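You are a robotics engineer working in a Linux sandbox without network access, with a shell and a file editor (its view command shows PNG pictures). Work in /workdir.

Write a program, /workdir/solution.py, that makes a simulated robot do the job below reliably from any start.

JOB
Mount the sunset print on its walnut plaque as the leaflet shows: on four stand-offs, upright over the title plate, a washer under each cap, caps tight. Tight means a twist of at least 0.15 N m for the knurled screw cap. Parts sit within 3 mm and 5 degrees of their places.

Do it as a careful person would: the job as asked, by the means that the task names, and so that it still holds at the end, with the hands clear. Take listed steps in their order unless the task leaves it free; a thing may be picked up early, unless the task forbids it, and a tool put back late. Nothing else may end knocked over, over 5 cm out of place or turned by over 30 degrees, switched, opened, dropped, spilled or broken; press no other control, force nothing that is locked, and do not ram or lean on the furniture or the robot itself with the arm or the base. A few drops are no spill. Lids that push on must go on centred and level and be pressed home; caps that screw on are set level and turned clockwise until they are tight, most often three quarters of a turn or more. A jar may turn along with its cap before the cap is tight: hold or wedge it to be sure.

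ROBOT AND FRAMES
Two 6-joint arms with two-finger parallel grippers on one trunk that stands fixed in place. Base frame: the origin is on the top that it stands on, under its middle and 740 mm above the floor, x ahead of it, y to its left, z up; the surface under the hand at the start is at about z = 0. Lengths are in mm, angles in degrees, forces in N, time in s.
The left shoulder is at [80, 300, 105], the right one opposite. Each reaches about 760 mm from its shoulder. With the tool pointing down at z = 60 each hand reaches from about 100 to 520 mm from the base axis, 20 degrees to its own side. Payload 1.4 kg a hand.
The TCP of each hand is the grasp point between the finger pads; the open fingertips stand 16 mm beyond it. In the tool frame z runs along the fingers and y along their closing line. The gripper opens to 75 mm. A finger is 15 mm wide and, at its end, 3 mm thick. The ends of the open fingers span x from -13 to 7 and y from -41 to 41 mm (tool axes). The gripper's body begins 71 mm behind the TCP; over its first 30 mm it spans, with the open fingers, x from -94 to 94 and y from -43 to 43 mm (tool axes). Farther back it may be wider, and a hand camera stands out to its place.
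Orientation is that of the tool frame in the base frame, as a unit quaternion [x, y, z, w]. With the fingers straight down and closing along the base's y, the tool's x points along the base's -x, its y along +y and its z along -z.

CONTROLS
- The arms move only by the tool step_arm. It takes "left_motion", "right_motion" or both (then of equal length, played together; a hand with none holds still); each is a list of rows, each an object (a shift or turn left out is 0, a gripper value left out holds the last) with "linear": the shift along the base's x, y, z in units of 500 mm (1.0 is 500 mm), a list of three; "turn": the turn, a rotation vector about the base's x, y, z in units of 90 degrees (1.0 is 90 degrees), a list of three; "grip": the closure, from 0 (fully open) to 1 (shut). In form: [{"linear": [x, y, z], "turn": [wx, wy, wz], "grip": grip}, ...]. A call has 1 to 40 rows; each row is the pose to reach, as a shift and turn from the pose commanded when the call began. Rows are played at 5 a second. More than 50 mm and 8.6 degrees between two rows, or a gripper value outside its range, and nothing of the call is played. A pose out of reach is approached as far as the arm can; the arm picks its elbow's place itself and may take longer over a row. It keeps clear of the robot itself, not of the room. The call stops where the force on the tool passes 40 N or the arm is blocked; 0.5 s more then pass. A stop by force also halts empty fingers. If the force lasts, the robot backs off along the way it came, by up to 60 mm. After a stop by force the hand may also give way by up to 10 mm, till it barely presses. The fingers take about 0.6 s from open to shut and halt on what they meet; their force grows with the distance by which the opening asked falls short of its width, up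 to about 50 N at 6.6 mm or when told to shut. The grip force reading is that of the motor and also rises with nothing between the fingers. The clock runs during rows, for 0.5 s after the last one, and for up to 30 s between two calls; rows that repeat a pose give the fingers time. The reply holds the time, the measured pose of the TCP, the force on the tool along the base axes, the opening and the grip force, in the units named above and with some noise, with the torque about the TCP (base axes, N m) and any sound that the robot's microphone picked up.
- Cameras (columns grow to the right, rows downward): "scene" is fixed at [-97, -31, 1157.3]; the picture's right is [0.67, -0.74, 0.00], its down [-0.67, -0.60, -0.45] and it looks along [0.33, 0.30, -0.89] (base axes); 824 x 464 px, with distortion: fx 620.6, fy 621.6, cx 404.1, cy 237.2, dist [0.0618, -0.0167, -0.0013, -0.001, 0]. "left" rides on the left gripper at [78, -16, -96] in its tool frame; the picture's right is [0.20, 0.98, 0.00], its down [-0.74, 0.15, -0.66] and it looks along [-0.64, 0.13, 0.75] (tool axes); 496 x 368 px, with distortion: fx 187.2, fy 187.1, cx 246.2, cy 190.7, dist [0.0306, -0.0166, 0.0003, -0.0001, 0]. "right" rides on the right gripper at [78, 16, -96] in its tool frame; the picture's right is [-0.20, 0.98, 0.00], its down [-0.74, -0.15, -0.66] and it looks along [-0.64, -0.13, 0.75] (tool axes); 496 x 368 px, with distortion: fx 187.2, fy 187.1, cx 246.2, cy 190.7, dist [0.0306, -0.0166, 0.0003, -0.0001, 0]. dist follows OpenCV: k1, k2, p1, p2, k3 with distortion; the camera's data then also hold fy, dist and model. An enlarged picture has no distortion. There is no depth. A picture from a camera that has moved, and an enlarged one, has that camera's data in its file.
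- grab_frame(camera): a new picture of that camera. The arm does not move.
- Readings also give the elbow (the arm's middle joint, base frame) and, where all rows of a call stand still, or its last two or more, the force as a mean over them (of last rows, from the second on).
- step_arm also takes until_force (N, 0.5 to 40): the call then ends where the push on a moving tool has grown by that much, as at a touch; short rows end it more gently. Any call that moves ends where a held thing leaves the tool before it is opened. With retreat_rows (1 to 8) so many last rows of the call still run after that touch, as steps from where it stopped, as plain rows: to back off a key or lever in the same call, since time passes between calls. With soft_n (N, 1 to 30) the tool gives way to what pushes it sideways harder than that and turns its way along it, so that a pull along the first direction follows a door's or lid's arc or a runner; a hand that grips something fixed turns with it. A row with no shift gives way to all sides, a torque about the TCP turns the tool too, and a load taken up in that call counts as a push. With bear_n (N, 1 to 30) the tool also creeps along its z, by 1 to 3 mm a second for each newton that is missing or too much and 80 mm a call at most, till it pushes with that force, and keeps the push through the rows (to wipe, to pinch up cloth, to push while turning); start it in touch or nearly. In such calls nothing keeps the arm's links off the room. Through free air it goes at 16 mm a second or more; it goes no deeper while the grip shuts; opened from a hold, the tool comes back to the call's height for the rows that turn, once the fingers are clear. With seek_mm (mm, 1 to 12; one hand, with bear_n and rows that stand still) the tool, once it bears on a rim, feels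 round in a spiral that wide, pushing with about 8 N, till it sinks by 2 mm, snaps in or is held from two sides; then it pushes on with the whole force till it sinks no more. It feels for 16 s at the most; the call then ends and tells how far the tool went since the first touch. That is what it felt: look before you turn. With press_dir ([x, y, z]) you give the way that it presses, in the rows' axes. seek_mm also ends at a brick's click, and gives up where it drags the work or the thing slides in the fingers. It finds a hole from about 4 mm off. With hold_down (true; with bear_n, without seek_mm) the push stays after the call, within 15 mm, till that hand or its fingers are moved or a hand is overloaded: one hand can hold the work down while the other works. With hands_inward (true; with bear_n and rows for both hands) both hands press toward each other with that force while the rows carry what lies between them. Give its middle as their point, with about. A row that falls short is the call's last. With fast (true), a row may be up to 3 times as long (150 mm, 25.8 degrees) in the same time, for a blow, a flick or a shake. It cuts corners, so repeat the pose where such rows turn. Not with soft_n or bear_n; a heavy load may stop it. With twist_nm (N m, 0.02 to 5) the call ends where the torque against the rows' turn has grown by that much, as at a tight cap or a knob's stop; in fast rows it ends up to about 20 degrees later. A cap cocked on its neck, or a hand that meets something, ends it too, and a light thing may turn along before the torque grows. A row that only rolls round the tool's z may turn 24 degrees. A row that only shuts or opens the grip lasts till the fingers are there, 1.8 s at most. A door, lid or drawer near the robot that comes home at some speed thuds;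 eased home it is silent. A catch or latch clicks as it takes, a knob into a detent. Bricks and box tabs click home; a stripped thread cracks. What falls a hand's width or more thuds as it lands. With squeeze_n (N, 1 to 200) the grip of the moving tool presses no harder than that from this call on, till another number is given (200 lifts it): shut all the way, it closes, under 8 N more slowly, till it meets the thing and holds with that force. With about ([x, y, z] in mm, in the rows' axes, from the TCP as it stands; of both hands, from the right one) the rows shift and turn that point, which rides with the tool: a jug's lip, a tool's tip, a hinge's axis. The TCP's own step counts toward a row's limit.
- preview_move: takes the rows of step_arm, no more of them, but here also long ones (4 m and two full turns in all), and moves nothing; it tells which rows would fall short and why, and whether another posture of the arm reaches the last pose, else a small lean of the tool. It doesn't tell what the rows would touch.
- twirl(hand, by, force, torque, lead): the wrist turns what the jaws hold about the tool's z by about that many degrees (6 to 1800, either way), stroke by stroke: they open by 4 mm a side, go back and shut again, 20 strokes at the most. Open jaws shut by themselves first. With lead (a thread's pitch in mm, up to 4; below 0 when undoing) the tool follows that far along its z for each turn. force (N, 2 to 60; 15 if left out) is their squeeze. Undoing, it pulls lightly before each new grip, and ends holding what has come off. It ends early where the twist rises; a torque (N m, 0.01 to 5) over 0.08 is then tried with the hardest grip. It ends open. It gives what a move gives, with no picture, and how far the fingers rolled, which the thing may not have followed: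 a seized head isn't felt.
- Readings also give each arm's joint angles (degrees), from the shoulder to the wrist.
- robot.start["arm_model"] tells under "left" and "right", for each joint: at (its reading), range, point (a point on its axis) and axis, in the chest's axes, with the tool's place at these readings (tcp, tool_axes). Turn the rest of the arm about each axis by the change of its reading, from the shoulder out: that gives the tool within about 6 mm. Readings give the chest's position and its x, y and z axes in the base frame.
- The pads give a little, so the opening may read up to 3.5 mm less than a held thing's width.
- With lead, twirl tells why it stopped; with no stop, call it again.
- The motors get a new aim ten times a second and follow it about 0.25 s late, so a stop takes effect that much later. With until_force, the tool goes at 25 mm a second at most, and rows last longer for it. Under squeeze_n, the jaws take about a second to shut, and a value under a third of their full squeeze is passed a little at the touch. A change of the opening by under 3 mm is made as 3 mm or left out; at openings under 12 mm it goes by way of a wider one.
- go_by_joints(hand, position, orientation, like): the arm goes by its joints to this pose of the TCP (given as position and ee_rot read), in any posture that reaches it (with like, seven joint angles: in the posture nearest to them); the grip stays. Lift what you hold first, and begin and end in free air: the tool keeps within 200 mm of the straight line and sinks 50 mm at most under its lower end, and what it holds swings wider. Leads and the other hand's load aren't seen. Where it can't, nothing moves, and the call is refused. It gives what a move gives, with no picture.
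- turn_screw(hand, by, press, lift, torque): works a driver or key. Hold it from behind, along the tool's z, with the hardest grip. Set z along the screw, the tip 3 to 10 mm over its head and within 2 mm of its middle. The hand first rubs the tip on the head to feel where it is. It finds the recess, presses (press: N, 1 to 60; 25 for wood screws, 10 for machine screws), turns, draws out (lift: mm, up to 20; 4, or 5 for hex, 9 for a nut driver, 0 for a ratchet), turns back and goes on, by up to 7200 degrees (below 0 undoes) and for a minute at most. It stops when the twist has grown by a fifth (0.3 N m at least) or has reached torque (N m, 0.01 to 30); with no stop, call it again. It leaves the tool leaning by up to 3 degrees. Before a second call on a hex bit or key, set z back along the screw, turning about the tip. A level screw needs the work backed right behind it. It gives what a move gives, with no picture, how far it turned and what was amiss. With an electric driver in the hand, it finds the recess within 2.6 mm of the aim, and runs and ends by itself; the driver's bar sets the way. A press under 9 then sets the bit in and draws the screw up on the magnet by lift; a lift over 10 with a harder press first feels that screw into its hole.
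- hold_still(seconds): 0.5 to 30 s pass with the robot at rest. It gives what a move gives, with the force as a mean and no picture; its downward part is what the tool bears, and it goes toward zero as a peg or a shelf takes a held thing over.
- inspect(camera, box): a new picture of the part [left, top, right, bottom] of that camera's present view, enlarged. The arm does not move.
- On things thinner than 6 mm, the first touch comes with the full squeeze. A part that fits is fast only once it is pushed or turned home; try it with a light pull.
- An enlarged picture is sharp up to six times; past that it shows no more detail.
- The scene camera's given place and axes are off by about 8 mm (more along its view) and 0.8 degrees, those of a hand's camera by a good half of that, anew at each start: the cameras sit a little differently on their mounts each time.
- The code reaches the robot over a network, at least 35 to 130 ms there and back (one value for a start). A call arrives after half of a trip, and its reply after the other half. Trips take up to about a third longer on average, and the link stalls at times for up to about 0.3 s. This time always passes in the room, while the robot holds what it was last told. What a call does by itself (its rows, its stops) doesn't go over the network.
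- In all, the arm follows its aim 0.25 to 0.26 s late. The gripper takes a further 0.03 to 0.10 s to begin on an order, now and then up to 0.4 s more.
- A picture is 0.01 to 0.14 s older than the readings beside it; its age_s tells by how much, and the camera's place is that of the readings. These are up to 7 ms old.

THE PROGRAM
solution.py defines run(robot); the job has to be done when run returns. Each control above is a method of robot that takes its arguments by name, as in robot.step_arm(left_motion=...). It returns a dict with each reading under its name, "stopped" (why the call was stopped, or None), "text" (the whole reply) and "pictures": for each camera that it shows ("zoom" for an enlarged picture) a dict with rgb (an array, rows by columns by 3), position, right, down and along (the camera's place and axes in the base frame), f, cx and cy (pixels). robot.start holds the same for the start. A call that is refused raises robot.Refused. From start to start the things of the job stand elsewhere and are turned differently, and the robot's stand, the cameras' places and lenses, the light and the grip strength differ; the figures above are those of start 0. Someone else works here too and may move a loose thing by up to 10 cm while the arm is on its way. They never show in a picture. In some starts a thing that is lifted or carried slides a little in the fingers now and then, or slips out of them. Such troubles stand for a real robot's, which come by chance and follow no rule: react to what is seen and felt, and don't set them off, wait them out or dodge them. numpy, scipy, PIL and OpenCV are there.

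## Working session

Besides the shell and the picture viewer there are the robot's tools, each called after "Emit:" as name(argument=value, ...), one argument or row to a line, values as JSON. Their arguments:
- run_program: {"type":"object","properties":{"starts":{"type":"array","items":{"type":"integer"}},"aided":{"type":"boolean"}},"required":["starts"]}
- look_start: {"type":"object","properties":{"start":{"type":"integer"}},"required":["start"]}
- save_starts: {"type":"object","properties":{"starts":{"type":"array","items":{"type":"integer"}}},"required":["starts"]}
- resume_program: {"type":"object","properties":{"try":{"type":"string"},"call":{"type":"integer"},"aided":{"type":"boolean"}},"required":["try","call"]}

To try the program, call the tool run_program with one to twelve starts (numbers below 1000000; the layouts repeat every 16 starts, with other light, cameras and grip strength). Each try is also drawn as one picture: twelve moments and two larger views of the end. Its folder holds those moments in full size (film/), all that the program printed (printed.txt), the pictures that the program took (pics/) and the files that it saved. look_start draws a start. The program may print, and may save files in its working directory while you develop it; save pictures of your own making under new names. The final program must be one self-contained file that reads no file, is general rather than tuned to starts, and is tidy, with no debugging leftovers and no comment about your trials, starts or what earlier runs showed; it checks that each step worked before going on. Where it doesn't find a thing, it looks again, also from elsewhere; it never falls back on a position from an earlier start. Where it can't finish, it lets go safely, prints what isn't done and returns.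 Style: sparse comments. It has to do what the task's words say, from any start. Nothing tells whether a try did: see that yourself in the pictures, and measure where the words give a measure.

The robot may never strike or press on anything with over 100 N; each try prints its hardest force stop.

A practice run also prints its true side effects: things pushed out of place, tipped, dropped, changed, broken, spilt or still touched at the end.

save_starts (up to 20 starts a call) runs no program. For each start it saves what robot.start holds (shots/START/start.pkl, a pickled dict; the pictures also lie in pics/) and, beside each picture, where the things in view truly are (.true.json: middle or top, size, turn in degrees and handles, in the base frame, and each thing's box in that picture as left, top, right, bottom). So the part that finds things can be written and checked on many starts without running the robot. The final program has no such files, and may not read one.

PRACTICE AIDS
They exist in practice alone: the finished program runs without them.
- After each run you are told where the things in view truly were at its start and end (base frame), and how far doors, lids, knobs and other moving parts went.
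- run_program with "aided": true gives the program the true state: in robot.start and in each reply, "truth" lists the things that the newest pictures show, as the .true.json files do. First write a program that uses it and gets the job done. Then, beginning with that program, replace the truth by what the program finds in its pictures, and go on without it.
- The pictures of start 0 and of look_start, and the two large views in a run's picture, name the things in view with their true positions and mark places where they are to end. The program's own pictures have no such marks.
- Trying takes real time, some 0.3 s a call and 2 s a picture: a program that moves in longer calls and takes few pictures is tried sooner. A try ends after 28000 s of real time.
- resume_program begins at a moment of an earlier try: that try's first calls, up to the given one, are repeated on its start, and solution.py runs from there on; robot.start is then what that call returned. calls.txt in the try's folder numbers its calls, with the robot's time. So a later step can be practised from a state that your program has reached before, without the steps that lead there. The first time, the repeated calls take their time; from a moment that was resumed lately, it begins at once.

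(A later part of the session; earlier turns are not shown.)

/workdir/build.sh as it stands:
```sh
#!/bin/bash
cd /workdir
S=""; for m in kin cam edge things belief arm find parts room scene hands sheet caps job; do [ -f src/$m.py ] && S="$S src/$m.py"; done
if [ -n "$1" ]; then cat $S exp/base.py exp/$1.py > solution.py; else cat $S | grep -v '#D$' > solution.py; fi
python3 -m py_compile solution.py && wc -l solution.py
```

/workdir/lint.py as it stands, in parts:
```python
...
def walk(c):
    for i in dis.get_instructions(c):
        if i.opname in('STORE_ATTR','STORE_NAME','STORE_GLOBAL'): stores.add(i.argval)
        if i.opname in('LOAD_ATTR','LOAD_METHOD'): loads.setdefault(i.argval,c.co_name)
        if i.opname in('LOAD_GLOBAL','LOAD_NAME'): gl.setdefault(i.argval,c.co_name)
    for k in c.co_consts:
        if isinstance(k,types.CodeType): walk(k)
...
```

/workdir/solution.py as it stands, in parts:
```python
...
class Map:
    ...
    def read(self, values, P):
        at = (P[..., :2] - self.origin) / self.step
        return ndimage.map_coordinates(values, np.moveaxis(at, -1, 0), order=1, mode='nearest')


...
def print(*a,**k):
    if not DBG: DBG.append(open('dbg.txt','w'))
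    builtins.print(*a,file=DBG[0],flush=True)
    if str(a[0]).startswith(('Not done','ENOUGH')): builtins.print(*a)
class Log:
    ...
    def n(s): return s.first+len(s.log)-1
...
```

View /workdir/runs/029_start106/film.png

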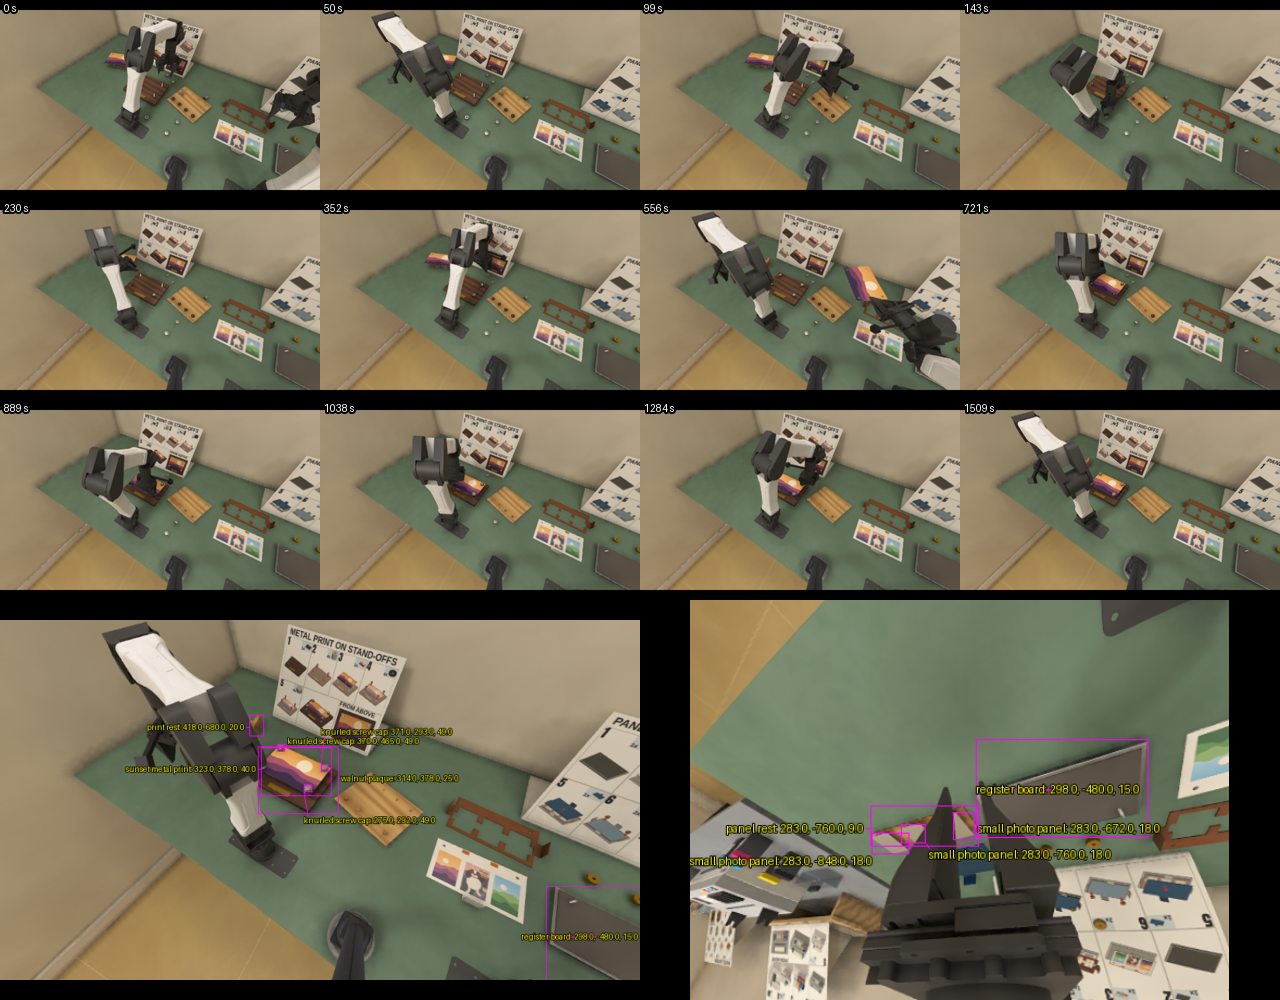

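```bash
cd /workdir && grep -H "left the tool\|has left the fingers" runs/02[4-9]_start*/dbg.txt | grep SETBACK | sed 's/the commanded pose is now the measured one//' | cut -c1-220; echo; grep -h SETBACK runs/02[79]_start*/dbg.txt | sed 's/\[.*//' | sort | uniq -c | sort -rn
```

```text
runs/024_start46/dbg.txt:SETBACK stopped in row 4 (left hand): the held thing left the tool;  ['step', 'pick', 'follow', 'play']
runs/025_start54/dbg.txt:SETBACK stopped in row 7 (left hand): the held thing left the tool;  ['step', 'pick', 'rise', 'follow', 'play']
runs/026_start70/dbg.txt:SETBACK stopped in row 6 (left hand): the held thing left the tool;  ['step', 'seat', 'line_up', 'adjust', 'jog', 'play']
runs/026_start73/dbg.txt:SETBACK stopped in row 3 (left hand): the held thing left the tool;  ['step', 'pick', 'rise', 'follow', 'play']
runs/027_start85/dbg.txt:SETBACK stopped in row 3 (left hand): the held thing left the tool;  ['step', 'seat', 'thread', 'dip', 'jog', 'play']
runs/029_start106/dbg.txt:SETBACK stopped in row 6 (left hand): the held thing left the tool;  ['step', 'pick', 'rise', 'follow', 'play']

     10 SETBACK the cap has turned in the fingers 
      6 SETBACK the barrel cannot be made out where it was 
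      3 SETBACK the cap does not go on the stud 
      3 SETBACK the cap cannot be made out where it was 
      2 SETBACK the washer has turned in the fingers 
      2 SETBACK the cap is not on its stud 
      2 SETBACK the barrel does not go on the stud 
      1 SETBACK the plaque or the print is not to be seen 
      1 SETBACK the plaque is not where it was 
      1 SETBACK the fingers missed the cap 
      1 SETBACK the barrel has turned in the fingers 
      1 SETBACK stopped in row 6 (left hand): the held thing left the tool; the commanded pose is now the measured one 
      1 SETBACK stopped in row 3 (left hand): the held thing left the tool; the commanded pose is now the measured one 
      1 SETBACK stopped in row 13 (left hand): the arm was blocked (forearm on something outside); the commanded pose is now the measured one 
      1 SETBACK no barrel can be seen and reached 
      1 SETBACK a part cannot be grasped 
```

```bash
cd /workdir && f=runs/029_start103/dbg.txt; n=$(grep -n "cap is not on its stud" $f | cut -d: -f1); sed -n "$((n-45)),$((n+32))p" $f | grep -vE "^    plaque" | cut -c1-170; echo ------; f=runs/029_start99/dbg.txt; n=$(grep -n "plaque is not where" $f | cut -d: -f1); sed -n "$((n-12)),$((n+10))p" $f | cut -c1-170
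```

```text
  stroke False False w 20.6 turned 200 of 399 [ 0.22 -0.8   0.88  0.71  0.57  0.95] [ 0.4 -2.5  4. ] [-0.1  -0.02  0.05] [ 1.48 -1.37  0.6 ]
  stroke False False w 20.9 turned 200 of 598 [ 0.19 -0.88  0.93  0.63  0.16  0.97] [ 1.2 -1.6  1.5] [-0.08  0.04  0.03] [ 1.94 -0.85  0.67]
  check 0.96 77 z 51.2 [ 0.97 -0.49  0.73 -0.86  0.61  0.03]
  stroke False False w 20.4 turned 200 of 798 [ 0.09 -0.6   1.03  0.4  -0.53  0.79] [ 0.4 -2.   3.5] [ 0.04 -0.03  0.07] [ 1.45 -1.23  1.53]
  stroke True False w 20.6 turned 200 of 998 [ 0.16 -0.78  1.    0.38 -0.34  0.95] [ 1.2 -2.8  0.6] [-0.02  0.02  0.05] [ 1.01 -0.66  1.1 ]
  stroke True False w 20.6 turned 199 of 1197 [ 0.16 -0.58  0.82  0.59 -0.51  1.17] [ 1.  -2.3  2.2] [-0.05 -0.01  0.02] [ 0.86 -0.79  0.96]
  ! 423 step_arm stopped in row 9 (left hand): the torque grew by the amount asked; the commanded pose is now the measured one []
  stroke True True w 20.2 turned 43 of 1396 [0. 0. 0. 0. 0. 0.] [ 1.2 -0.2  0.7] [ 0.13  0.05 -0.18] [ 1.07 -0.73  0.75]
   twist 2 0.3 0.12
   twist 4 0.7 0.28
   twist 6 2.6 0.36
   twist 8 4.5 0.37
  check 0.96 77 z 49.5 [ 0.83 -0.31  0.54 -1.02  0.59 -0.03]
pick cap right [ 214.49 -263.29    6.  ] 5.2 of 3
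  seen cap 0.87 [ 0.42 -0.34  0.77] [-0.05 -0.03  1.  ]
  seen cap 0.86 [-0.52 -0.54  0.35] [-0.01 -0.05  1.  ]
  seen cap 0.82 [ 0.32  0.27 -0.2 ] [-0.04 -0.03  1.  ]
  shut 20.9 [ 0.56  1.03  0.03  0.23  0.49 -0.42] [1.5 1.1 2.9]
set down [  90. -116.    7.] 0.0
pick cap left [  90.14 -116.94    6.  ] 1.3 of 3
  seen cap 0.90 [-0.18 -4.67  0.6 ] [-0.04 -0.    1.  ]
  shut 20.9 [ 0.17  0.76  0.96  0.15 -0.01 -0.18] [-0.2  0.5  4.2]
seat 0 270 -2.2
    held 0.91 0.91 [ 0.25  0.38 11.48] -1.3
    miss [-3.17 -2.98 23.95]
  washer 72 0.9291102
    held 0.84 0.84 [-0.33  0.42 12.6 ] -1.3
    miss [ 0.41 -0.45  2.06]
    held 0.86 0.86 [-0.28  0.44 12.56] -1.2
    miss [0.14 0.25 4.92]
    held 0.95 0.95 [-0.1   0.42 12.18] -2.6
    miss [-0.41  0.3  -2.18]
  dip 2.7 [ 0.83 -0.41  2.18] [ 0.24  1.61  0.58 -0.39 -0.6  -0.69] [-1.9 -1.1  5. ]
tighten 0 left 0.0 [460] 21
  check 0.42 34 z 50.0 [-0.12 -0.72 -2.62 -1.08 -0.08  0.  ]
  check 0.47 38 z 49.8 [-0.93 -0.37 -2.76  0.83 -0.53 -0.04]
search 1
SETBACK the cap is not on its stud ['step', 'step', 'check', 'missing']
pick cap left [364.58 268.97  49.3 ] -5.2 of 3
  seen cap 0.96 [-0.02  4.33  1.27] [-0.15  0.31  0.94]
  seen cap 0.88 [ 0.39 -1.12  0.2 ] [-0.15  0.34  0.93]
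  seen cap 0.90 [ 0.2  -0.77 -0.11] [-0.28  0.3   0.91]
  shut 22.1 [ 0.74 -0.38  0.23  0.05  0.   -0.1 ] [ 2.1 -0.9  4.8]
seat 0 270 -11.4
    held 0.65 0.65 [-1.34  0.37 12.11] -11.7
    miss [ 0.56 -9.12 21.52]
  washer 69 0.9469774
    held 0.61 0.73 [2.13 2.22 7.82] -25.3
    miss [1.27 1.53 9.24]
    held 0.75 0.75 [1.64 1.95 8.11] -25.7
    miss [-0.23 -0.43  3.28]
    held 0.69 0.69 [2.11 1.97 7.69] -25.2
    miss [-0.16  0.03  1.43]
  dip -0.7 [-0.1   0.06 -1.43] [ 0.45  1.86  0.67 -0.49 -0.54 -0.69] [-0.5 -0.3  3.9]
    held 0.68 0.68 [1.94 2.01 7.88] -25.4
    miss [ 0.04 -0.07  1.22]
  dip -1.4 [-0.26  0.15 -1.22] [ 0.43  1.81  0.68 -0.47 -0.54 -0.69] [-0.8 -0.4  4. ]
SETBACK the cap has turned in the fingers ['step', 'step', 'seat']
set down [426.   396.    11.81] 0.0
pick cap left [426.01 394.96   6.  ] 0.5 of 3
  seen cap 0.89 [ 4.41 -0.61  0.7 ] [-0.01 -0.08  1.  ]
  seen cap 0.88 [-0.04  0.07 -0.39] [-0.03 -0.07  1.  ]
  shut 20.6 [ 0.23  0.08  1.97  0.1  -0.17 -0.02] [0.2 0.9 4.9]
seat 1 60 -3.9
------
    miss [-3.55 -0.12 15.08]
    plaque (np.float64(0.88), 241) [-0.05 -0.17  0.  ] [ 0.18  0.5  -0.81 -0.63 -0.51 -0.08]
    held 0.90 0.90 [-2.04  0.39 15.11] -0.4
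    miss [0.34 0.33 1.71]
    plaque (np.float64(0.87), 242) [-0.16 -0.06  0.  ] [ 0.29  0.55 -0.77 -0.66 -0.5  -0.09]
    held 0.88 0.88 [-2.03  0.38 15.12] -0.4
    miss [ 0.9   0.3  -5.53]
  dip 5.5 [-0.46  0.47  5.53] [-0.48  0.81  0.8  -0.65  0.54 -0.74] [-0.1  0.3  1. ]
  check 0.85 58 z 41.1 [ 0.58 -1.2  -0.44 -0.26 -0.41 -0.  ]
  regard left 0.9 [ 11.  10. 164.]
  sought anew 20.0 [0. 0. 0. 0. 0. 0.]
    plaque None [0. 0. 0.] [ 0.12  0.22 -0.32 -0.27 -0.2  -0.04]
SETBACK the plaque is not where it was ['step', 'check', 'sight']
  check 0.85 58 z 42.6 [-0.15 -0.54  1.1   0.12 -0.18  0.  ]
  regard left 0.9 [ 14.   6. 164.]
    plaque (np.float64(0.94), 348) [-0.33 -0.13  0.  ] [ 1.62  0.74 -0.46 -0.56 -0.13  0.08]
  check 0.88 60 z 41.1 [-0.37  0.01 -0.41 -0.01  0.08 -0.  ]
  regard left 0.9 [  7.  14. 164.]
    plaque (np.float64(0.94), 329) [-0.05 -0.42  0.  ] [ 0.72  1.6  -3.95 -1.12 -0.61 -0.08]
  check 0.88 60 z 40.6 [-0.21 -0.5  -0.94 -0.15 -0.05  0.  ]
== Caps call 398 cpu 48 real 15.5
pick cap left [322.62 226.52  14.  ] 0.8 of 4
  seen cap 0.85 [2.42 1.69 0.16] [ 0.01 -0.06  1.  ]
```

```bash
cd /workdir && cat src/kin.py src/cam.py src/belief.py | grep -v '#D$'
```

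```text
import contextlib
import copy
import functools
import itertools
import math
import numpy as np
import cv2
from scipy import linalg, ndimage
from scipy.spatial import ConvexHull
from scipy.spatial.transform import Rotation as Rot

UP = np.array([0., 0., 1.])


def vec(*a):
    return np.array(a, float)


def unit(v):
    return v / np.linalg.norm(v, axis=-1, keepdims=True)


def wrap(a):
    return (a + 180.) % 360. - 180.


def rotv(v):
    return Rot.from_rotvec(np.radians(v)).as_matrix()


def logr(R):
    return np.degrees(Rot.from_matrix(R).as_rotvec())


def rx(a):
    c, s = math.cos(math.radians(a)), math.sin(math.radians(a))
    return np.array([[1, 0, 0], [0, c, -s], [0, s, c]])


def ry(a):
    c, s = math.cos(math.radians(a)), math.sin(math.radians(a))
    return np.array([[c, 0, s], [0, 1, 0], [-s, 0, c]])


def rz(a):
    c, s = math.cos(math.radians(a)), math.sin(math.radians(a))
    return np.array([[c, -s, 0], [s, c, 0], [0, 0, 1]])


def pose(R=np.eye(3), p=(0, 0, 0)):
    T = np.eye(4)
    T[:3, :3], T[:3, 3] = R, p
    return T


def inv(T):
    return pose(T[:3, :3].T, -T[:3, :3].T @ T[:3, 3])


def app(T, P):
    return np.asarray(P, float) @ T[:3, :3].T + T[:3, 3]


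def shifted(T, d):
    return pose(T[:3, :3], T[:3, 3] + d)


def heading(v):
    return math.degrees(math.atan2(v[1], v[0]))


def down(yaw, lean=0.):
    """Fingers down, the camera looking toward yaw; lean swings the fingertips that way."""
    return rz(yaw) @ ry(180. - lean)


def facing(T):
    """The yaw of a tool pose whose fingers point down."""
    return heading(np.cross(T[:3, 1], UP))


class Chain:
    """Kinematics of one arm. Angles: base, shoulder, elbow, wrist pitch, wrist yaw, roll."""
    SHOULDER, UPPER, FORE, DROP, WRIST = 20., 264., 245., 60., 74.
    HAND = vec(-44., 0., -166.3)

    def __init__(self, side, model, chest_z):
        self.sign = 1. if side == 'right' else -1.
        self.base = vec(*model['point'][0][:2], chest_z)
        lim = np.array([self.angles(r) for r in np.array(model['range']).T])
        self.lo, self.hi = lim.min(0), lim.max(0)

    def angles(self, j):
        return vec(self.sign * j[0], j[1], j[3], j[4], self.sign * (90. - j[5]), self.sign * j[6])

    def frames(self, q):
        R = rz(q[0])
        out = [pose(R, self.base)]
        for step, turn in (((self.SHOULDER, 0, 0), ry(q[1])), ((0, 0, self.UPPER), ry(q[2] - 90.)),
                           ((self.FORE, 0, self.DROP), ry(q[3])), ((self.WRIST, 0, 0), rz(q[4])),
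                           ((0, 0, 0), rx(q[5]))):
            out.append(out[-1] @ pose(turn, step))
        return out + [out[-1] @ pose(ry(90.)) @ pose(p=-self.HAND)]

    def fk(self, q):
        return self.frames(q)[-1]

    def ik(self, T):
        w = app(T, self.HAND) - self.base
        a1 = heading(w)
        M = rz(-a1) @ T[:3, :3] @ ry(-90.)
        a5 = math.degrees(math.asin(np.clip(M[1, 0], -1, 1)))
        pitch = math.degrees(math.atan2(-M[2, 0], M[0, 0]))
        a6 = math.degrees(math.atan2(-M[1, 2], M[1, 1]))
        r = math.hypot(w[0], w[1]) - self.SHOULDER - self.WRIST * math.cos(math.radians(pitch))
        h = w[2] + self.WRIST * math.sin(math.radians(pitch))
        d, fore = math.hypot(r, h), math.hypot(self.FORE, self.DROP)
        if not abs(self.UPPER - fore) + 1 < d < self.UPPER + fore - .01:
            return None
        a2 = math.degrees(math.atan2(r, h) - math.acos((self.UPPER ** 2 + d * d - fore ** 2) / (2 * self.UPPER * d)))
        bend = 180. - math.degrees(math.acos((self.UPPER ** 2 + fore ** 2 - d * d) / (2 * self.UPPER * fore)))
        a3 = bend + math.degrees(math.atan2(self.DROP, self.FORE))
        return vec(a1, a2, a3, wrap(pitch - a2 - a3 + 90.), a5, a6)

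    def room(self, q):
        """Degrees left to the nearest joint limit or to the stretched elbow."""
        if q is None:
            return -99.
        return min((q - self.lo).min(), (self.hi - q).min(), (q[2] - 22.) / 2)


TABLE = vec(112., 126., 98.)


def soft(x, lo, hi):
    return np.clip((x - lo) / (hi - lo), 0., 1.)


def sample(img, px):
    flat = px.astype(np.float32).reshape(-1, px.shape[-2], 2)
    out = np.concatenate([cv2.remap(img, flat[i:i + 30000], None, cv2.INTER_LINEAR, borderMode=cv2.BORDER_REPLICATE)
                          for i in range(0, len(flat), 30000)])
    return out.reshape(px.shape[:-1] + img.shape[2:])


class View:
    """A picture with its camera. T takes camera coordinates to the base frame."""

    def __init__(self, pic, gain=np.ones(3)):
        self.rgb = pic['rgb']
        self.h, self.w = self.rgb.shape[:2]
        c = self.rgb[::4, ::4].reshape(-1, 3) + 1.
        green = c[(c[:, 1] > 1.03 * c[:, 0]) & (c[:, 1] > 1.12 * c[:, 2]) & (c[:, 1] > 70)]
        self.gain = TABLE / np.median(green, 0) if len(green) > .12 * len(c) else gain
        self.img = (self.rgb * self.gain).astype(np.float32)
        self.open = np.ones((self.h, self.w), np.float32)
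        u, _, v = np.linalg.svd(np.c_[pic['right'], pic['down'], pic['along']])
        self.T = pose(u @ v, pic['position'])
        self.f = vec(pic['f'], pic.get('fy', pic['f']))
        self.c = vec(pic['cx'], pic['cy'])
        self.dist = np.asarray(pic.get('dist', np.zeros(5)), float)

    def bend(self, n):
        k1, k2, p1, p2, k3 = self.dist
        x, y = n[..., 0], n[..., 1]
        r2 = np.minimum(x * x + y * y, 3.2)
        k = 1 + r2 * (k1 + r2 * (k2 + r2 * k3))
        return np.stack([x * k + 2 * p1 * x * y + p2 * (r2 + 2 * x * x),
                         y * k + p1 * (r2 + 2 * y * y) + 2 * p2 * x * y], -1)

    def pix(self, C):
        """Pixels of points given in camera coordinates."""
        n = C[..., :2] / np.maximum(C[..., 2:], 1.)
        px = (self.bend(n) if self.dist.any() else n) * self.f + self.c
        return np.where(C[..., 2:] > 1., np.clip(px, -9000, 9000), -9000.)

    def ray(self, px):
        d = (np.asarray(px, float) - self.c) / self.f
        n = d.copy()
        for _ in range(6 if self.dist.any() else 0):
            n += d - self.bend(n)
        return np.concatenate([n, np.ones_like(n[..., :1])], -1)

    def project(self, P):
        return self.pix(app(inv(self.T), P))

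    def on_plane(self, px, z):
        d = self.ray(px) @ self.T[:3, :3].T
        return self.T[:3, 3] + d * ((z - self.T[2, 3]) / d[..., 2:])

    def clear(self, px, margin=2):
        """Whether these pixels lie in the picture and are not covered."""
        inside = ((px >= margin) & (px <= vec(self.w, self.h) - 1 - margin)).all(-1)
        at = np.where(inside[..., None], px + .5, 0).astype(int)
        return inside & (self.open[at[..., 1], at[..., 0]] > 0)

    def covered(self, hulls, margin=1.5):
        """A copy that leaves out what lies behind these convex sets of points."""
        view = copy.copy(self)
        view.open = self.open.copy()
        for C in (app(inv(self.T), hull) for hull in hulls):
            C = C[C[:, 2] > 8]
            if len(C) > 2:
                outline = cv2.convexHull(np.round(self.pix(C)).astype(np.int32))
                cv2.fillConvexPoly(view.open, outline, 0.)
                cv2.polylines(view.open, [outline], True, 0., max(1, int(2 * margin * self.f[0] / max(120., C[:, 2].mean()))))
        return view

    def bare(self):
        view = copy.copy(self)
        view.open = np.ones_like(self.open)
        return view

    def box(self, C, span):
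        """The part of the picture that is span mm wide round this point (camera coordinates)."""
        half = np.clip(span / 2 * self.f[0] / C[2], self.w / 12, self.w / 2) * vec(1., self.h / self.w)
        middle = np.clip(self.pix(C), half, vec(self.w, self.h) - half)
        return [int(round(v)) for v in (*(middle - half), *(middle + half))]


class Belief:
    """Kalman filter over the arms' errors and the places of the large things."""

    def __init__(self):
        self.x, self.P = np.zeros(0), np.zeros((0, 0))

    def add(self, mean, sigma):
        n = len(self.x)
        self.x = np.r_[self.x, np.zeros(len(mean))]
        self.P = np.pad(self.P, (0, len(mean)))
        at = np.arange(n, len(self.x))
        self.reset(at, mean, sigma)
        return at

    def reset(self, at, mean, sigma):
        self.x[at] = mean
        self.P[at, :] = self.P[:, at] = 0
        self.P[at, at] = np.square(sigma)

    def loosen(self, at, sigma):
        self.P[at, at] += np.square(sigma)

    def fade(self, at, kept, sigma):
        """Lets errors of size sigma give way to new ones."""
        self.x[at] *= kept
        self.P[at, :] *= kept
        self.P[:, at] *= kept
        self.loosen(at, sigma * math.sqrt(1 - kept ** 2))

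    def slope(self, f, at, x):
        y = f(x)
        J = np.zeros((len(y), len(x)))
        for i in at:
            J[:, i] = (f(x + .01 * (np.arange(len(x)) == i)) - y) / .01
        return y, J

    def spread(self, f, at):
        J = self.slope(f, at, self.x)[1]
        return J @ self.P @ J.T

    def learn(self, f, at, noise, gate=np.inf):
        """Takes in that f(state) is zero within noise, unless that is too unlikely."""
        x = self.x
        for _ in range(3):
            y, J = self.slope(f, at, x)
            y += J @ (self.x - x)
            S = np.linalg.inv(J @ self.P @ J.T + noise)
            K = self.P @ J.T @ S
            x, last = self.x - K @ y, x
            if np.abs(x - last).max() < .5:
                break
        surprise = y @ S @ y
        if surprise < gate:
            A = np.eye(len(x)) - K @ J
            self.x, self.P = x, A @ self.P @ A.T + K @ noise @ K.T
        return surprise
```

```bash
cd /workdir && cat src/find.py src/room.py | grep -v '#D$'; sed -n '1,31p;58,95p;176,284p' src/arm.py | grep -v '#D$'
```

```text
class Map:
    """A grid over the table."""

    def __init__(self, step, x=(-40, 760), y=(-800, 1200)):
        self.step, self.origin = step, vec(x[0], y[0])
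        self.xy = np.stack(np.meshgrid(np.arange(*x, step), np.arange(*y, step), indexing='ij'), -1)

    def seen(self, view, z):
        """The picture laid on the level z, and how well each cell is seen."""
        P = np.dstack([self.xy, np.full(self.xy.shape[:2], z)])
        px, way = view.project(P), unit(view.T[:3, 3] - P)
        blur = max(.5, .35 * self.step * view.f[0] / 300)
        return sample(cv2.GaussianBlur(view.img, (0, 0), blur), px), view.clear(px) * soft(way[..., 2], .3, 1.) ** 2

    def evidence(self, views, z, tests):
        total, weight = np.zeros((len(tests),) + self.xy.shape[:2]), .02
        for view in views:
            c, w = self.seen(view, z)
            total += [(2 * test(c) - 1) * w for test in tests]
            weight = weight + w
        return dict(zip(tests, (total / weight).astype(np.float32)))

    def read(self, values, P):
        at = (P[..., :2] - self.origin) / self.step
        return ndimage.map_coordinates(values, np.moveaxis(at, -1, 0), order=1, mode='nearest')


def within(P, size, grow=0.):
    return (np.abs(P[..., :2]) < size[:2] + grow).all(-1)


def plaque_pattern(P, mounted):
    inner, title = within(P, PLAQUE, -6), within(P - (0, -74.7, 0), vec(40., 9.))
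    sheet = within(P - SEAT, PRINT, 4) & mounted
    return {is_walnut: inner * ~title * ~sheet - 1. * (within(P, PLAQUE, 26) & ~within(P, PLAQUE, 8)),
            is_sky: 4. * title + sheet * (P[..., 1] > 20), is_hills: 1. * sheet * (P[..., 1] < 0)}


def board_pattern(P):
    return {is_pine: within(P, BOARD, -6) - 1. * (within(P, BOARD, 26) & ~within(P, BOARD, 8))}


def print_pattern(P):
    inner, outer = within(P, PRINT, -5), within(P, PRINT, 24) & ~within(P, PRINT, 8)
    return {is_hills: inner * (P[..., 1] < -10) - .5 * outer, is_sky: inner * (P[..., 1] > 10) - .5 * outer,
            is_table: .4 * outer}


def overlay(values, kernel):
    return cv2.filter2D(values, -1, kernel.astype(np.float32), borderType=cv2.BORDER_CONSTANT)


def matches(views, pattern, z, yaws=None, count=3):
    """The likeliest places (x, y, yaw) of a pattern of colours, with their scores."""
    grid, patch = Map(8), Map(8, (-184, 185), (-184, 185))
    P = np.dstack([patch.xy, 0 * patch.xy[..., 0]])
    maps = grid.evidence(views, z, list(pattern(P)))
    yaws, scores = np.arange(-180, 180, 8) if yaws is None else yaws, []
    for yaw in yaws:
        kernels = pattern(P @ rz(yaw))
        scores.append(sum(1.6 * overlay(maps[t], k) - .6 * overlay(np.abs(maps[t]), np.abs(k)) for t, k in kernels.items())
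                      / sum(np.abs(k).sum() for k in kernels.values()))
    scores, out = np.array(scores), []
    for _ in range(count):
        k, i, j = np.unravel_index(scores.argmax(), scores.shape)
        out.append((vec(*grid.xy[i, j], yaws[k]), scores[k, i, j]))
        near = np.linalg.norm(grid.xy - grid.xy[i, j], axis=-1) < 70
        scores[(np.abs(wrap(yaws - yaws[k])) < 50)[:, None, None] & near] = -1
    return out


class Thing:
    """A large flat thing whose place the belief keeps."""

    def __init__(self, belief, model, pattern, z, top):
        self.belief, self.model, self.pattern, self.z, self.top = belief, model, pattern, z, top
        self.uses = self.at = belief.add(np.zeros(3), np.ones(3))
        self.known = False

    def pose(self, x=None):
        px, py, yaw = (self.belief.x if x is None else x)[self.at]
        return pose(rz(yaw), (px, py, self.z))

    def measure(self, view, close=None, start=None):
        """Fits the thing in this picture and in an enlarged one from the same place."""
        source, belief = view.source, self.belief
        source.place(view)
        eye, T0, at = view.T, self.pose(), np.union1d(source.at, self.uses)

        def appears(x):
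            return eye @ inv(source.camera(view, x)) @ self.pose(x)

        way = gap(T0, eye)[:3]
        swing = np.block([[np.eye(3), np.cross(np.eye(3), way).T * np.pi / 180], [np.zeros((3, 3)), np.eye(3)]])
        play = swing * source.shake(view) ** 2 @ swing.T + np.pad(np.outer(way, way), (0, 3)) * .0015 ** 2
        cov = belief.spread(lambda x: gap(appears(x), T0), at) + play
        wide = 2.5 * Fit(T0, cov).spread(vec(80., 60., 0.)) * view.f[0] / max(eye[2, 3] - self.top, .6 * np.linalg.norm(way))
        fit = track([view], self.model, T0, cov, [r for r in (32, 20, 12, 7) if r < 1.6 * wide] + [4, 2], start)
        if close is not None:
            close.T = view.T
            fit = track([view, close], self.model, T0, cov, (10, 5, 3, 2), fit.T)
        fit.view, fit.appears, fit.play, fit.at = view, appears, play, at
        return fit

    def shown(self, view):
        """How many points of its edges this picture should show, those seen aslant counting less."""
        rim = app(self.pose(), np.concatenate([e.P for e in self.model(app(inv(self.pose()), view.T[:3, 3]), None)]))
        return (view.clear(view.project(rim)) * unit(view.T[:3, 3] - rim)[:, 2]).sum()

    def accept(self, fit, share=.55):
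        """Learns from a fit, unless it is poor or too far from what is believed."""
        if fit.hits() < 30 or fit.share() < share:
            return False
        blur = np.linalg.inv(fit.info + 1e-6 * np.eye(6))
        return self.belief.learn(lambda x: gap(fit.appears(x), fit.T) - blur @ fit.pull, fit.at, blur + fit.play, 40.) < 40.

    def watch(self, view, close=None, share=.55):
        """Learns from this picture if it shows the thing. Gives the fit or None."""
        fit = self.measure(view, close)
        return fit if self.accept(fit, share) else None

    def find(self, views):
        """Searches these pictures for the thing. Once known, it is not expected to have turned far."""
        belief, best = self.belief, None
        saved, yaw = (belief.x.copy(), belief.P.copy()), belief.x[self.at[2]]
        for view in views:
            view.source.place(view)
        for place, score in matches(views, self.pattern, self.top, np.arange(-44, 45, 8) + yaw if self.known else None):
            if score < .25:
                break
            belief.reset(self.at, place, (15., 15., 8.))
            for view in sorted(views, key=self.shown, reverse=True)[:2]:
                fit = self.measure(view)
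                fit.worth = fit.hits() * fit.share() ** 2 * score
                sure = fit.share() > .6 and fit.hits() > 50 and fit.spread(vec(80., 60., 0.)) < 4
                if sure and (best is None or fit.worth > best[0].worth):
                    best = fit, place
        if best:
            belief.reset(self.at, best[1], (40., 40., 20.))
        if best is None or not self.accept(best[0]):
            belief.x, belief.P = saved
            return False
        self.known = True
        for view in views:
            if view is not best[0].view:
                self.watch(view)
        return True


FIST = vec((-5., 0., -5., 35.), (-40., 0., -70., 72.), (-44., 0., -150., 45.), (70., 0., -108., 40.))
MOTOR = vec(80., 0., 60.)


@functools.cache
def hand_points(sign, width):
    """Balls (x, y, z, radius) that stand for the camera, the wrist and the hand, in the tool frame."""
    side = 16. * sign
    out = [(76, side, -114, 18), (80, side, -100, 16), (-44, 0, -125, 35), (-44, 0, -166, 36)]
    out += [(x, side * (x + 20) / 100, -122, 9) for x in (5, 25, 45)]
    out += [(x, y, z, 14) for x in (-79, -56, -33, -10) for y in (-31, 0, 31) for z in (-80, -92)]
    for z, far, thick in ((16, -5, 2.5), (8, -14.5, 3), (0, -20, 4.2), (-15, -30, 6.5), (-30, -40, 12), (-45, -50, 18),
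                          (-62, -62, 26)):
        out += [(x, s * (width / 2 + y), z, 0) for x in np.linspace(far, 7 - .06 * z, 3 if z > -20 else 5)
                for y in (0, thick) for s in (-1, 1)]
    return vec(*out)


@functools.cache
def hand_faces(width):
    return [ConvexHull(hull).equations for hull in hand_hulls(width)]


def carried(F, points):
    return points[:, :3] @ F[:, 6, :3, :3].transpose(0, 2, 1) + F[:, 6, None, :3, 3]


def hand_balls(arm, width, hold=None):
    hand = hand_points(arm.chain.sign, round(width))
    return np.r_[hand, np.pad(hold.points(), ((0, 0), (0, 1)))] if hold else hand


def own_gap(arm, path, width, hold=None):
    """How far the hand keeps from its own arm: truly, and as the robot judges it, which goes by the readings."""
    def off(P, a, b):
        s = np.clip(((P - a) * (b - a)).sum(-1) / ((b - a) ** 2).sum(-1), 0, 1)
        return np.linalg.norm(P - a - s[..., None] * (b - a), axis=-1)

    gaps = []
    for hand, errors, margin in ((hand_balls(arm, width, hold), arm.belief.x[arm.at][3:9], 0.), (hand_balls(arm, width), 0., 8.)):
        F = np.array([arm.chain.frames(q + errors) for q in path])
        P, (base, shoulder, elbow, wrist) = carried(F, hand), np.moveaxis(F[:, :4, None, :3, 3], 1, 0)
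        d = np.minimum(off(P, shoulder, elbow) - 47 - margin, off(P, base - 105 * UP, base - 30 * UP) - 45) - hand[:, 3]
        gaps += [d.min(1), off(P[:, :2], wrist, elbow + 60 * F[:, 2, None, :3, 2]).min(1) - 52]
    return np.min(gaps, 0)


def arm_points(arm, path, width, hold=None):
    """For each of these joint angles: balls on the hand and forearm, and the tool's pose."""
    hand, errors = hand_balls(arm, width, hold), arm.belief.x[arm.at]
    F = np.array([arm.chain.frames(q + errors[3:9]) for q in path])
    F[..., :3, 3] += errors[:3]
    elbow, wrist = np.moveaxis(F[:, 2:4, None, :3, 3], 1, 0)
    motor = wrist + F[:, 3, None, :3, :3] @ MOTOR
    P = np.concatenate([carried(F, hand), motor, wrist + (elbow - wrist) * np.linspace(0, .75, 4)[:, None]], 1)
    return np.dstack([P, np.broadcast_to(np.r_[hand[:, 3], 43, 44, 38, 38, 38], P.shape[:2])]), F[:, 6]


def arm_balls(arm, q, hold=None):
    """A few balls round the forearm, the hand and what it holds."""
    balls = np.r_[FIST, np.pad(hold.points(), ((0, 0), (0, 1)), constant_values=10.)] if hold else FIST
    return np.r_[arm_points(arm, [q], arm.width)[0][0, -5:], np.c_[app(arm.tool(q), balls[:, :3]), balls[:, 3]]]


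def arm_hulls(arm, q, width):
    """Convex sets of points round the links, the hand and the camera."""
    errors, tool = arm.belief.x[arm.at], arm.tool(q)
    frames = [shifted(F, errors[:3]) for F in arm.chain.frames(q + errors[3:9])]
    joints = [F[:3, 3] for F in frames]
    wrist, lens = app(tool, (-44., 0., -120.)), (tool @ arm.lens())[:3, 3]
    links = [(joints[0] - 80 * UP, joints[1], 48), (*joints[1:3], 48), (*joints[2:4], 46), (joints[3], joints[4], 42),
             (joints[4], app(frames[3], MOTOR), 38), (joints[4], wrist, 36), (wrist, lens, 12), (lens, lens, 24)]
    ball = unit(vec(*(d for d in itertools.product((-1, 0, 1), repeat=3) if any(d))))
    return [app(tool, hull) for hull in hand_hulls(width)] + [np.r_[a + r * ball, b + r * ball] for a, b, r in links]


class Room:
    """What the arms must keep clear of."""
    TRUNK, CLUTTER = (0., 0., 48., 900.), 32.

    def __init__(self):
        self.grid, self.explained = Map(8), False
        self.blocks, self.posts, self.balls = [], [], []

    def chart(self, views):
        """Where the top is bare, where things stand on it, and where it ends at the wall and the leaflets."""
        grid, bare = self.grid, 0
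        for view in views:
            view.source.place(view)
            c, weight = grid.seen(view, 0.)
            bare = bare + np.array([weight * is_table(c), weight])
        x, y = grid.xy[..., 0], grid.xy[..., 1]
        bare = ndimage.binary_opening((bare[0] > .3 * bare[1]) & (bare[1] > .002), np.ones((2, 2)))
        self.wall = y[0][bare[(x[:, 0] > 80) & (x[:, 0] < 640)].sum(0) > 6].max()
        for T, size, _ in self.blocks:
            self.explained |= within(app(inv(T), np.dstack([grid.xy, 0 * x])), size, 30)
        for px, py, r, top in self.posts:
            self.explained |= np.hypot(x - px, y - py) < r + 18 + top / 3 * (top < 100)
        bare |= self.explained
        tall = ndimage.binary_opening(~bare, np.ones((9, 9)), border_value=1) & (x > 400) & (y < self.wall - 30)
        self.fronts = ndimage.minimum_filter1d(np.where(tall, x, 720.).min(0), 5)
        self.open = ndimage.distance_transform_edt(bare | ~ndimage.binary_opening(~bare, np.ones((2, 2)))) * grid.step - 8

    def front(self, y):
        return np.interp(y, self.grid.xy[0, :, 1], self.fronts)

    def distance(self, P):
        """How far each ball is from the nearest thing; tall things count as 12 mm nearer."""
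        x, y, z, r = np.moveaxis(P, -1, 0)
        d = np.minimum(self.wall - y, (self.front(y) + z / 2 - x) * .89) - 12
        d = np.minimum(d, np.maximum(self.grid.read(self.open, P), z - self.CLUTTER))
        for T, size, low in self.blocks:
            out = np.abs(app(inv(T), P[..., :3])[..., :2]) - size[:2]
            out = np.concatenate([out, np.maximum(z - size[2], low - z)[..., None]], -1)
            d = np.minimum(d, np.linalg.norm(np.maximum(out, 0), axis=-1) + np.minimum(out.max(-1), 0))
        for px, py, radius, top in [self.TRUNK, *self.posts]:
            side, over = np.hypot(x - px, y - py) - radius - 12 * (top > 100), z - top
            d = np.minimum(d, np.hypot(np.maximum(side, 0), np.maximum(over, 0)) + np.minimum(np.maximum(side, over), 0))
        for *centre, radius in self.balls:
            d = np.minimum(d, np.linalg.norm(P[..., :3] - centre, axis=-1) - radius - 12)
        return d - r

    def clearance(self, arm, path, width, hold=None):
        """The least distance kept at each of these joint angles. Only the fingers may come down to the table."""
        P, tools = arm_points(arm, path, width, hold)
        d = np.minimum(self.distance(P), np.where(P[..., 3] > 0, P[..., 2] - P[..., 3], 8 * P[..., 2] + 8))
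        d = np.minimum(d.min(1), own_gap(arm, path, width, hold))
        pins = vec(*((x, y, top - low) for x, y, r, top in self.posts if r < 5 for low in (2, 9, 16)))
        if len(pins):
            pins = (pins - tools[:, None, :3, 3]) @ tools[:, :3, :3]
            for faces in hand_faces(round(width)) + ([ConvexHull(hold.points()).equations] if hold else []):
                d = np.minimum(d, (pins @ faces[:, :3].T + faces[:, 3]).max(2).min(1) - 3)
        return d

    def passes(self, arm, path, width, margin):
        """Whether a path in the joints keeps the margin, or near its ends what they keep."""
        dense = np.concatenate([np.linspace(a, b, int(np.abs(a - b).max() / 2) + 2) for a, b in zip(path, path[1:])])
        d = self.clearance(arm, dense, width, arm.hold)
        tips = np.array([arm.chain.fk(q)[:3, 3] for q in dense])
        need = [min(d[i], margin) - 1 + .15 * np.linalg.norm(tips - tips[i], axis=1) for i in (0, -1)]
        return d[-1] > 0 and (d >= np.minimum(np.minimum(*need), margin)).all()

    def route(self, arm, start, goal, width, margin=12.):
        """A clear path in the joints, or None."""
        def raised(q, by):
            return [q for q in [leaning(arm, shifted(arm.tool(q), by * UP))] if q is not None]

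        def tucked(q):
            return [vec(q[0], 8., 84., 78., .5 * q[4], q[5])]

        choices = [([], []), (raised(start, 45), []), ([], raised(goal, 45)), (raised(start, 45), raised(goal, 45)),
                   (raised(start, 90), raised(goal, 90))]
        choices += [(a + tucked(start), tucked(goal) + b) for a, b in choices[3:]]
        for a, b in choices:
            if self.passes(arm, [start, *a, *b, goal], width, margin):
                return [*a, *b, goal]
        path = self.explore(arm, start, goal, width, margin)
        for i in range(len(path) - 2, 0, -1):
            if self.passes(arm, [path[i - 1], path[i + 1]], width, margin):
                del path[i]
        return path[1:] or None

    def explore(self, arm, start, goal, width, margin):
        """Grows random paths from both ends till two of them meet."""
        rng, trees = np.random.default_rng(0), ([[start]], [[goal]])
        for n in range(1200 if self.clearance(arm, [goal], width, arm.hold)[0] > 0 else 0):
            via = start + (goal - start) * rng.random(6) + rng.normal(0, 1, 6) * (20, 18, 25, 25, 30, 30) - (0, 10, 15, 0, 0, 0)
            own, other = (min(trees[(n + k) % 2], key=lambda path: np.linalg.norm(path[-1] - via)) for k in (0, 1))
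            via = own[-1] + (via - own[-1]) * min(1., 45 / np.linalg.norm(via - own[-1]))
            if arm.chain.room(via) > 2 and self.clearance(arm, [via], width, arm.hold)[0] > margin + 3:
                if self.passes(arm, [own[-1], via], width, margin):
                    trees[n % 2].append(own + [via])
                    if self.passes(arm, [via, other[-1]], width, margin):
                        return (own + [via] + other[::-1])[::-1 if n % 2 else 1]
        return []


def leaning(arm, T, room=2.5):
    """Joint angles for this pose, the fingers swung outward as far as that takes."""
    across = np.cross(unit((T[:3, 3] - arm.chain.base) * [1, 1, 0]), UP)
    for lean in range(0, 49, 4):
        q = arm.solve(pose(rotv(lean * across) @ T[:3, :3], T[:3, 3]))
        if arm.chain.room(q) > room:
            return q
    return None


class Setback(Exception):
    """A step went wrong in a way that another try may mend."""


class Stopped(Setback):
    """The robot ended a move early."""


class Blind(Setback):
    """No hand's camera can be taken to where it would see a thing."""


def stride(A, B):
    """The size of a step between two poses in mm, a turn counted like the shift that takes as long."""
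    d = gap(A, B)
    return max(np.linalg.norm(d[:3]), 5.6 * np.linalg.norm(d[3:]))


def fewest_turns(J, off):
    """Joint turns that undo an error, by the joints whose jerks disturb least."""
    J, off, best = np.r_[J, np.diag([.25] * 5 + [.08])], np.r_[off, np.zeros(6)], []
    for used in map(np.array, list(itertools.product((0, 1), repeat=6))[1:]):
        turns = -np.linalg.lstsq(J * used, off, rcond=None)[0] * used
        jerks = np.log1p((.15 * np.linalg.norm(J, axis=0)) ** 2) @ used
        best.append((jerks + 2.5 * np.sum((off + J @ turns) ** 2), np.clip(turns, -4, 4)))
    return min(best, key=lambda b: b[0])[1]


    def note(self, reply):
        q = self.angles(reply)
        self.belief.fade(self.at[21:], .985 * self.near(q), self.LOCAL)
        self.q, self.joints = q, list(reply[self.side + '_joint angles'])
        self.width, self.squeeze = reply[self.side + '_width'], reply[self.side + '_grip_force']
        self.force, self.torque = vec(*reply[self.side + '_wrist_force']), vec(*reply[self.side + '_ft_torque'])
        low, high = self.lags(q)
        self.slack = np.clip(1.3 * (2 * (self.aim - q) - low - high) / (high - low), -1, 1)

    def near(self, q):
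        return math.exp(-(np.abs(q - self.q).max() / 50) ** 2)

    def lags(self, q):
        """By how much the joints trail their aims on their ways down and up, from weight and friction."""
        F = np.array(self.chain.frames(q))
        axes = F[range(6), :3, (2, 1, 1, 1, 2, 0)]

        def torque(p, weight, joints=6):
            return weight / 1000 * np.cross(axes, p - F[:6, :3, 3])[:, 2] * (np.arange(6) < joints)

        own = torque(F[2, :3, 3], 8.8, 2) + torque(F[3, :3, 3], 7.4, 3) + torque(app(F[6], (-30., 0., -105.)), 9.8)
        load = torque(app(F[6], self.hold.held()[:3, 3]), self.hold.weight) if self.hold else 0.
        friction = self.FRICTION + .25 * self.SOFT * np.abs(own + load)
        return self.SOFT * (load + .06 * own) + np.outer((-1, 1), friction) + self.trim

    def tool(self, q=None, slack=0., x=None, local=1.):
        e = (self.belief.x if x is None else x)[self.at]
        if q is None:
            q, slack = self.q, self.slack
        return moved(shifted(self.chain.fk(q + e[3:9] - e[15:21] * slack), e[:3]), local * e[21:])

    def pose(self, x=None):
        return self.tool(x=x)

    def lens(self, x=None):
        """The camera's pose in the tool frame."""
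        return moved(self.mount, (self.belief.x if x is None else x)[self.at][9:15])


    def follow(self, path, pace=34., **options):
        """Goes through these joint angles, aiming ahead by what friction holds back."""
        if any(q is None for q in path):
            raise Setback('a pose is out of reach')
        points = np.array([self.q, *path])
        tools = [self.chain.fk(q) for q in points]
        lengths = [max(stride(a, b), 4 * np.abs(p - q).max(), 1e-3)
                   for a, b, p, q in zip(tools, tools[1:], points, points[1:])]
        marks = np.r_[0, np.cumsum(lengths)]
        left, stops = min(1.5, pace), [marks[-1]]
        while stops[0] > 1.3 * left:
            stops.insert(0, stops[0] - left)
            left = min(3 * left, pace)
        stops = np.union1d(stops, [m for m, d in zip(marks[1:], lengths) if d > 20])
        last, aims = self.q, []
        low, high = self.lags(last)
        side = (self.aim - last - low) / (high - low)
        for s in stops:
            q = vec(*(np.interp(s, marks, column) for column in points.T))
            side = np.where((np.ptp(points, axis=0) > .15) & (q != last), q > last, np.clip(side, 0, 1))
            low, high = self.lags(q)
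            aims.append(q + low + side * (high - low))
            last = q
        self.play(aims + aims[-1:], **options)
        for j in np.nonzero((np.abs(points[-1] - points[-2]) > 1.5) & (np.abs(self.q - last) < .7) & (self.hold is None))[0]:
            self.trim[int(side[j]), j] += .1 * (last - self.q)[j]

    def straight(self, T, start=None):
        """Joint angles along a straight line to this pose, or None."""
        start = self.tool() if start is None else start
        n = int(stride(T, start) / 12) + 1
        path = [self.solve(moved(start, gap(T, start) * (i + 1) / n)) for i in range(n)]
        return None if min(map(self.chain.room, path)) < -1.5 else path

    def slide(self, T, pace=12., within=None):
        """Goes straight to a pose, and corrects until it is within so many mm."""
        path = self.straight(T)
        if path is None:
            raise Setback('a pose is out of reach')
        self.follow(path, pace)
        self.kick = np.zeros((2, 6))
        for _ in range(5 * (within is not None)):
            turns = path[-1] - self.q
            if np.linalg.norm(gap(T, self.tool())[:3]) < within or np.abs(turns).max() < .2:
                break
            self.adjust(turns * (np.abs(turns) >= .2))

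    def over(self, T, height):
        """The pose so far above this one. Near its own base the hand also has to give way outward."""
        out, across = (T[:3, 3] - self.chain.base) * (1, 1, 0), T[:3, 1]
        way = unit(out) - across * (across @ unit(out))
        return shifted(T, height * (UP + .7 * way * soft(np.linalg.norm(out), 140., 100.)))

    def rise(self, height, pace=12.):
        """Goes up as far as it can, swinging the fingers outward where the wrist needs that."""
        path = [leaning(self, self.over(self.tool(), h), 0.) for h in np.arange(height, 0., -9.)[::-1]]
        least = min(0., own_gap(self, [self.q], self.width)[0] - 1)
        if path := list(itertools.takewhile(lambda q: q is not None and own_gap(self, [q], self.width)[0] > least, path)):
            self.follow(path, pace)

    def jog(self, *goals):
        """Turns some joints a little, step after step; the others are left to their friction."""
        aims, q = [self.aim], self.q
        for goal in goals:
            low, high = self.lags(goal) + self.kick
            aim = np.where(goal == q, aims[-1], goal + np.where(goal > q, high, low))
            # with the wrist nearly folded, a sudden step would upset its other joints
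            rows = 1 + int(np.abs(aim - aims[-1]).max() * min(6., abs(math.tan(math.radians(q[4])))) / 2)
            aims, q = [*aims, *np.linspace(aims[-1], aim, rows + 1)[1:], aim, aim], goal
        self.play(aims[1:])

    def adjust(self, turns, back=np.zeros(6)):
        """Turns joints, some after a step back, and learns by how much they fall short."""
        goal = self.q + turns
        self.jog(*[self.q + back] * int(back.any()), goal)
        for j in np.nonzero(turns)[0]:
            side = int(turns[j] > back[j])
            self.kick[side, j] = np.clip(self.kick[side, j] + .45 * (goal - self.q)[j], -1, 1)

    def misses(self, points, goals, turns=0.):
        """By how much (x, y) points of the tool would miss their goals if the shoulder alone took them down, and their heights."""
        at, on = (app(self.tool(self.q + turns + d, self.slack), points) for d in (0., .01 * np.eye(6)[1]))
        off, way = at - goals, on - at
        return off - way * off[:, 2:] / way[:, 2:] * (1, 1, 0)

    def line_up(self, points, goals, height, within, over=2.5):
        """Brings points of the tool over their goals. Joints move in jerks, so as few as will do are tried until it fits."""
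        scale = vec(within, within, over)
        for n in range(30):
            off = self.misses(points, goals)
            left = (off - height * UP) / scale
            if np.linalg.norm(left, axis=1).max() < 1 + n / 30:
                return
            J = np.stack([(self.misses(points, goals, .01 * d) - off) * 100 for d in np.eye(6)], -1)
            rise, J = J[:, 2].mean(0), (J / scale[:, None]).reshape(-1, 6) / math.sqrt(len(off))
            turns = fewest_turns(J, left.ravel() / math.sqrt(len(off)))
            back = np.where(np.abs(rise) > .5, np.sign(rise), -np.sign(self.slack + 1e-6))
            self.adjust(turns, .6 * back * (turns != 0) * (np.abs(turns) < .35))

    def dip(self, point, z, free=np.inf):
        """Takes a point of the tool to this height by the shoulder alone, which does not make it skid where it touches.

        Above the height free, only friction can have held it back."""
        shoulder = np.eye(6)[1]
        for _ in range(3):
```

```bash
cd /workdir && python3 show.py 029_start99 lost 0 1
```

```text
[(0, 390)]
```

View /workdir/v/a.png

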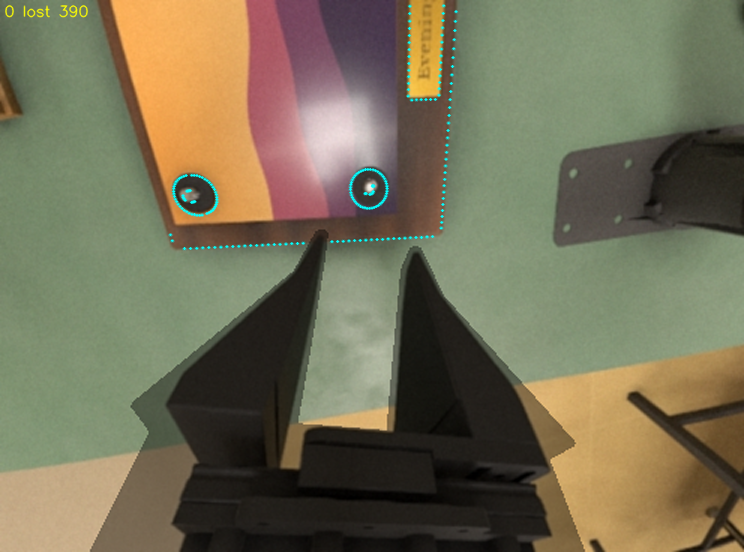

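```bash
cd /workdir && cat > unused.py <<'EOF'
import ast,collections
src=open('solution.py').read();T=ast.parse(src)
for f in ast.walk(T):
    if isinstance(f,ast.FunctionDef):
        st={n.id for n in ast.walk(f) if isinstance(n,ast.Name) and isinstance(n.ctx,ast.Store)}
        ld={n.id for n in ast.walk(f) if isinstance(n,ast.Name) and isinstance(n.ctx,ast.Load)}
        ar={a.arg for a in f.args.args}-{'self'}
        if (st|ar)-ld-{'_'}: print(f.lineno,f.name,'locals',st-ld-{'_'},'args',ar-ld)
        for a,b in zip(f.body,f.body[1:]):
            if isinstance(a,ast.Assign) and isinstance(b,ast.Return) and isinstance(b.value,ast.Name) and isinstance(a.targets[0],ast.Name) and a.targets[0].id==b.value.id: print(a.lineno,f.name,'assign-return')
st={n.attr for n in ast.walk(T) if isinstance(n,ast.Attribute) and isinstance(n.ctx,ast.Store)}
ld={n.attr for n in ast.walk(T) if isinstance(n,ast.Attribute) and isinstance(n.ctx,ast.Load)}
print('attrs never read',st-ld)
print('longest line',max(map(len,src.split('\n'))),'comments',[l.strip() for l in src.split('\n') if '#' in l])
print([l.strip() for l in src.split('\n') if 'print(' in l or 'open(' in l])
EOF
./build.sh && python3 lint.py && python3 unused.py
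```

```text
2741 solution.py
globals? {}
attrs? {'block_diag': 'track', 'start': '__init__', 'Refused': 'settle', 'go_by_joints': 'settle', 'equations': 'hand_faces'}
unused ['force', 'run']
486 board_model locals set() args {'view'}
1066 model locals set() args {'view'}
1401 camera locals set() args {'view'}
1404 shake locals set() args {'view'}
1869 pick locals {'cost'} args set()
1938 set_down locals {'tilt'} args set()
1971 sight assign-return
2018 height locals set() args {'arm'}
2363 follow_plaque locals {'before'} args set()
2682 step locals {'fit'} args set()
attrs never read {'force'}
longest line 145 comments ['# base shift, joint offsets, camera shift and turn, backlash, what remains near the present posture', '# with the wrist nearly folded, a sudden step would upset its other joints']
["print('Not done: one cap has no washer under it.')", 'print(f\'Not done: {", ".join(name for name, _ in stages)} ({why}).\')']
```

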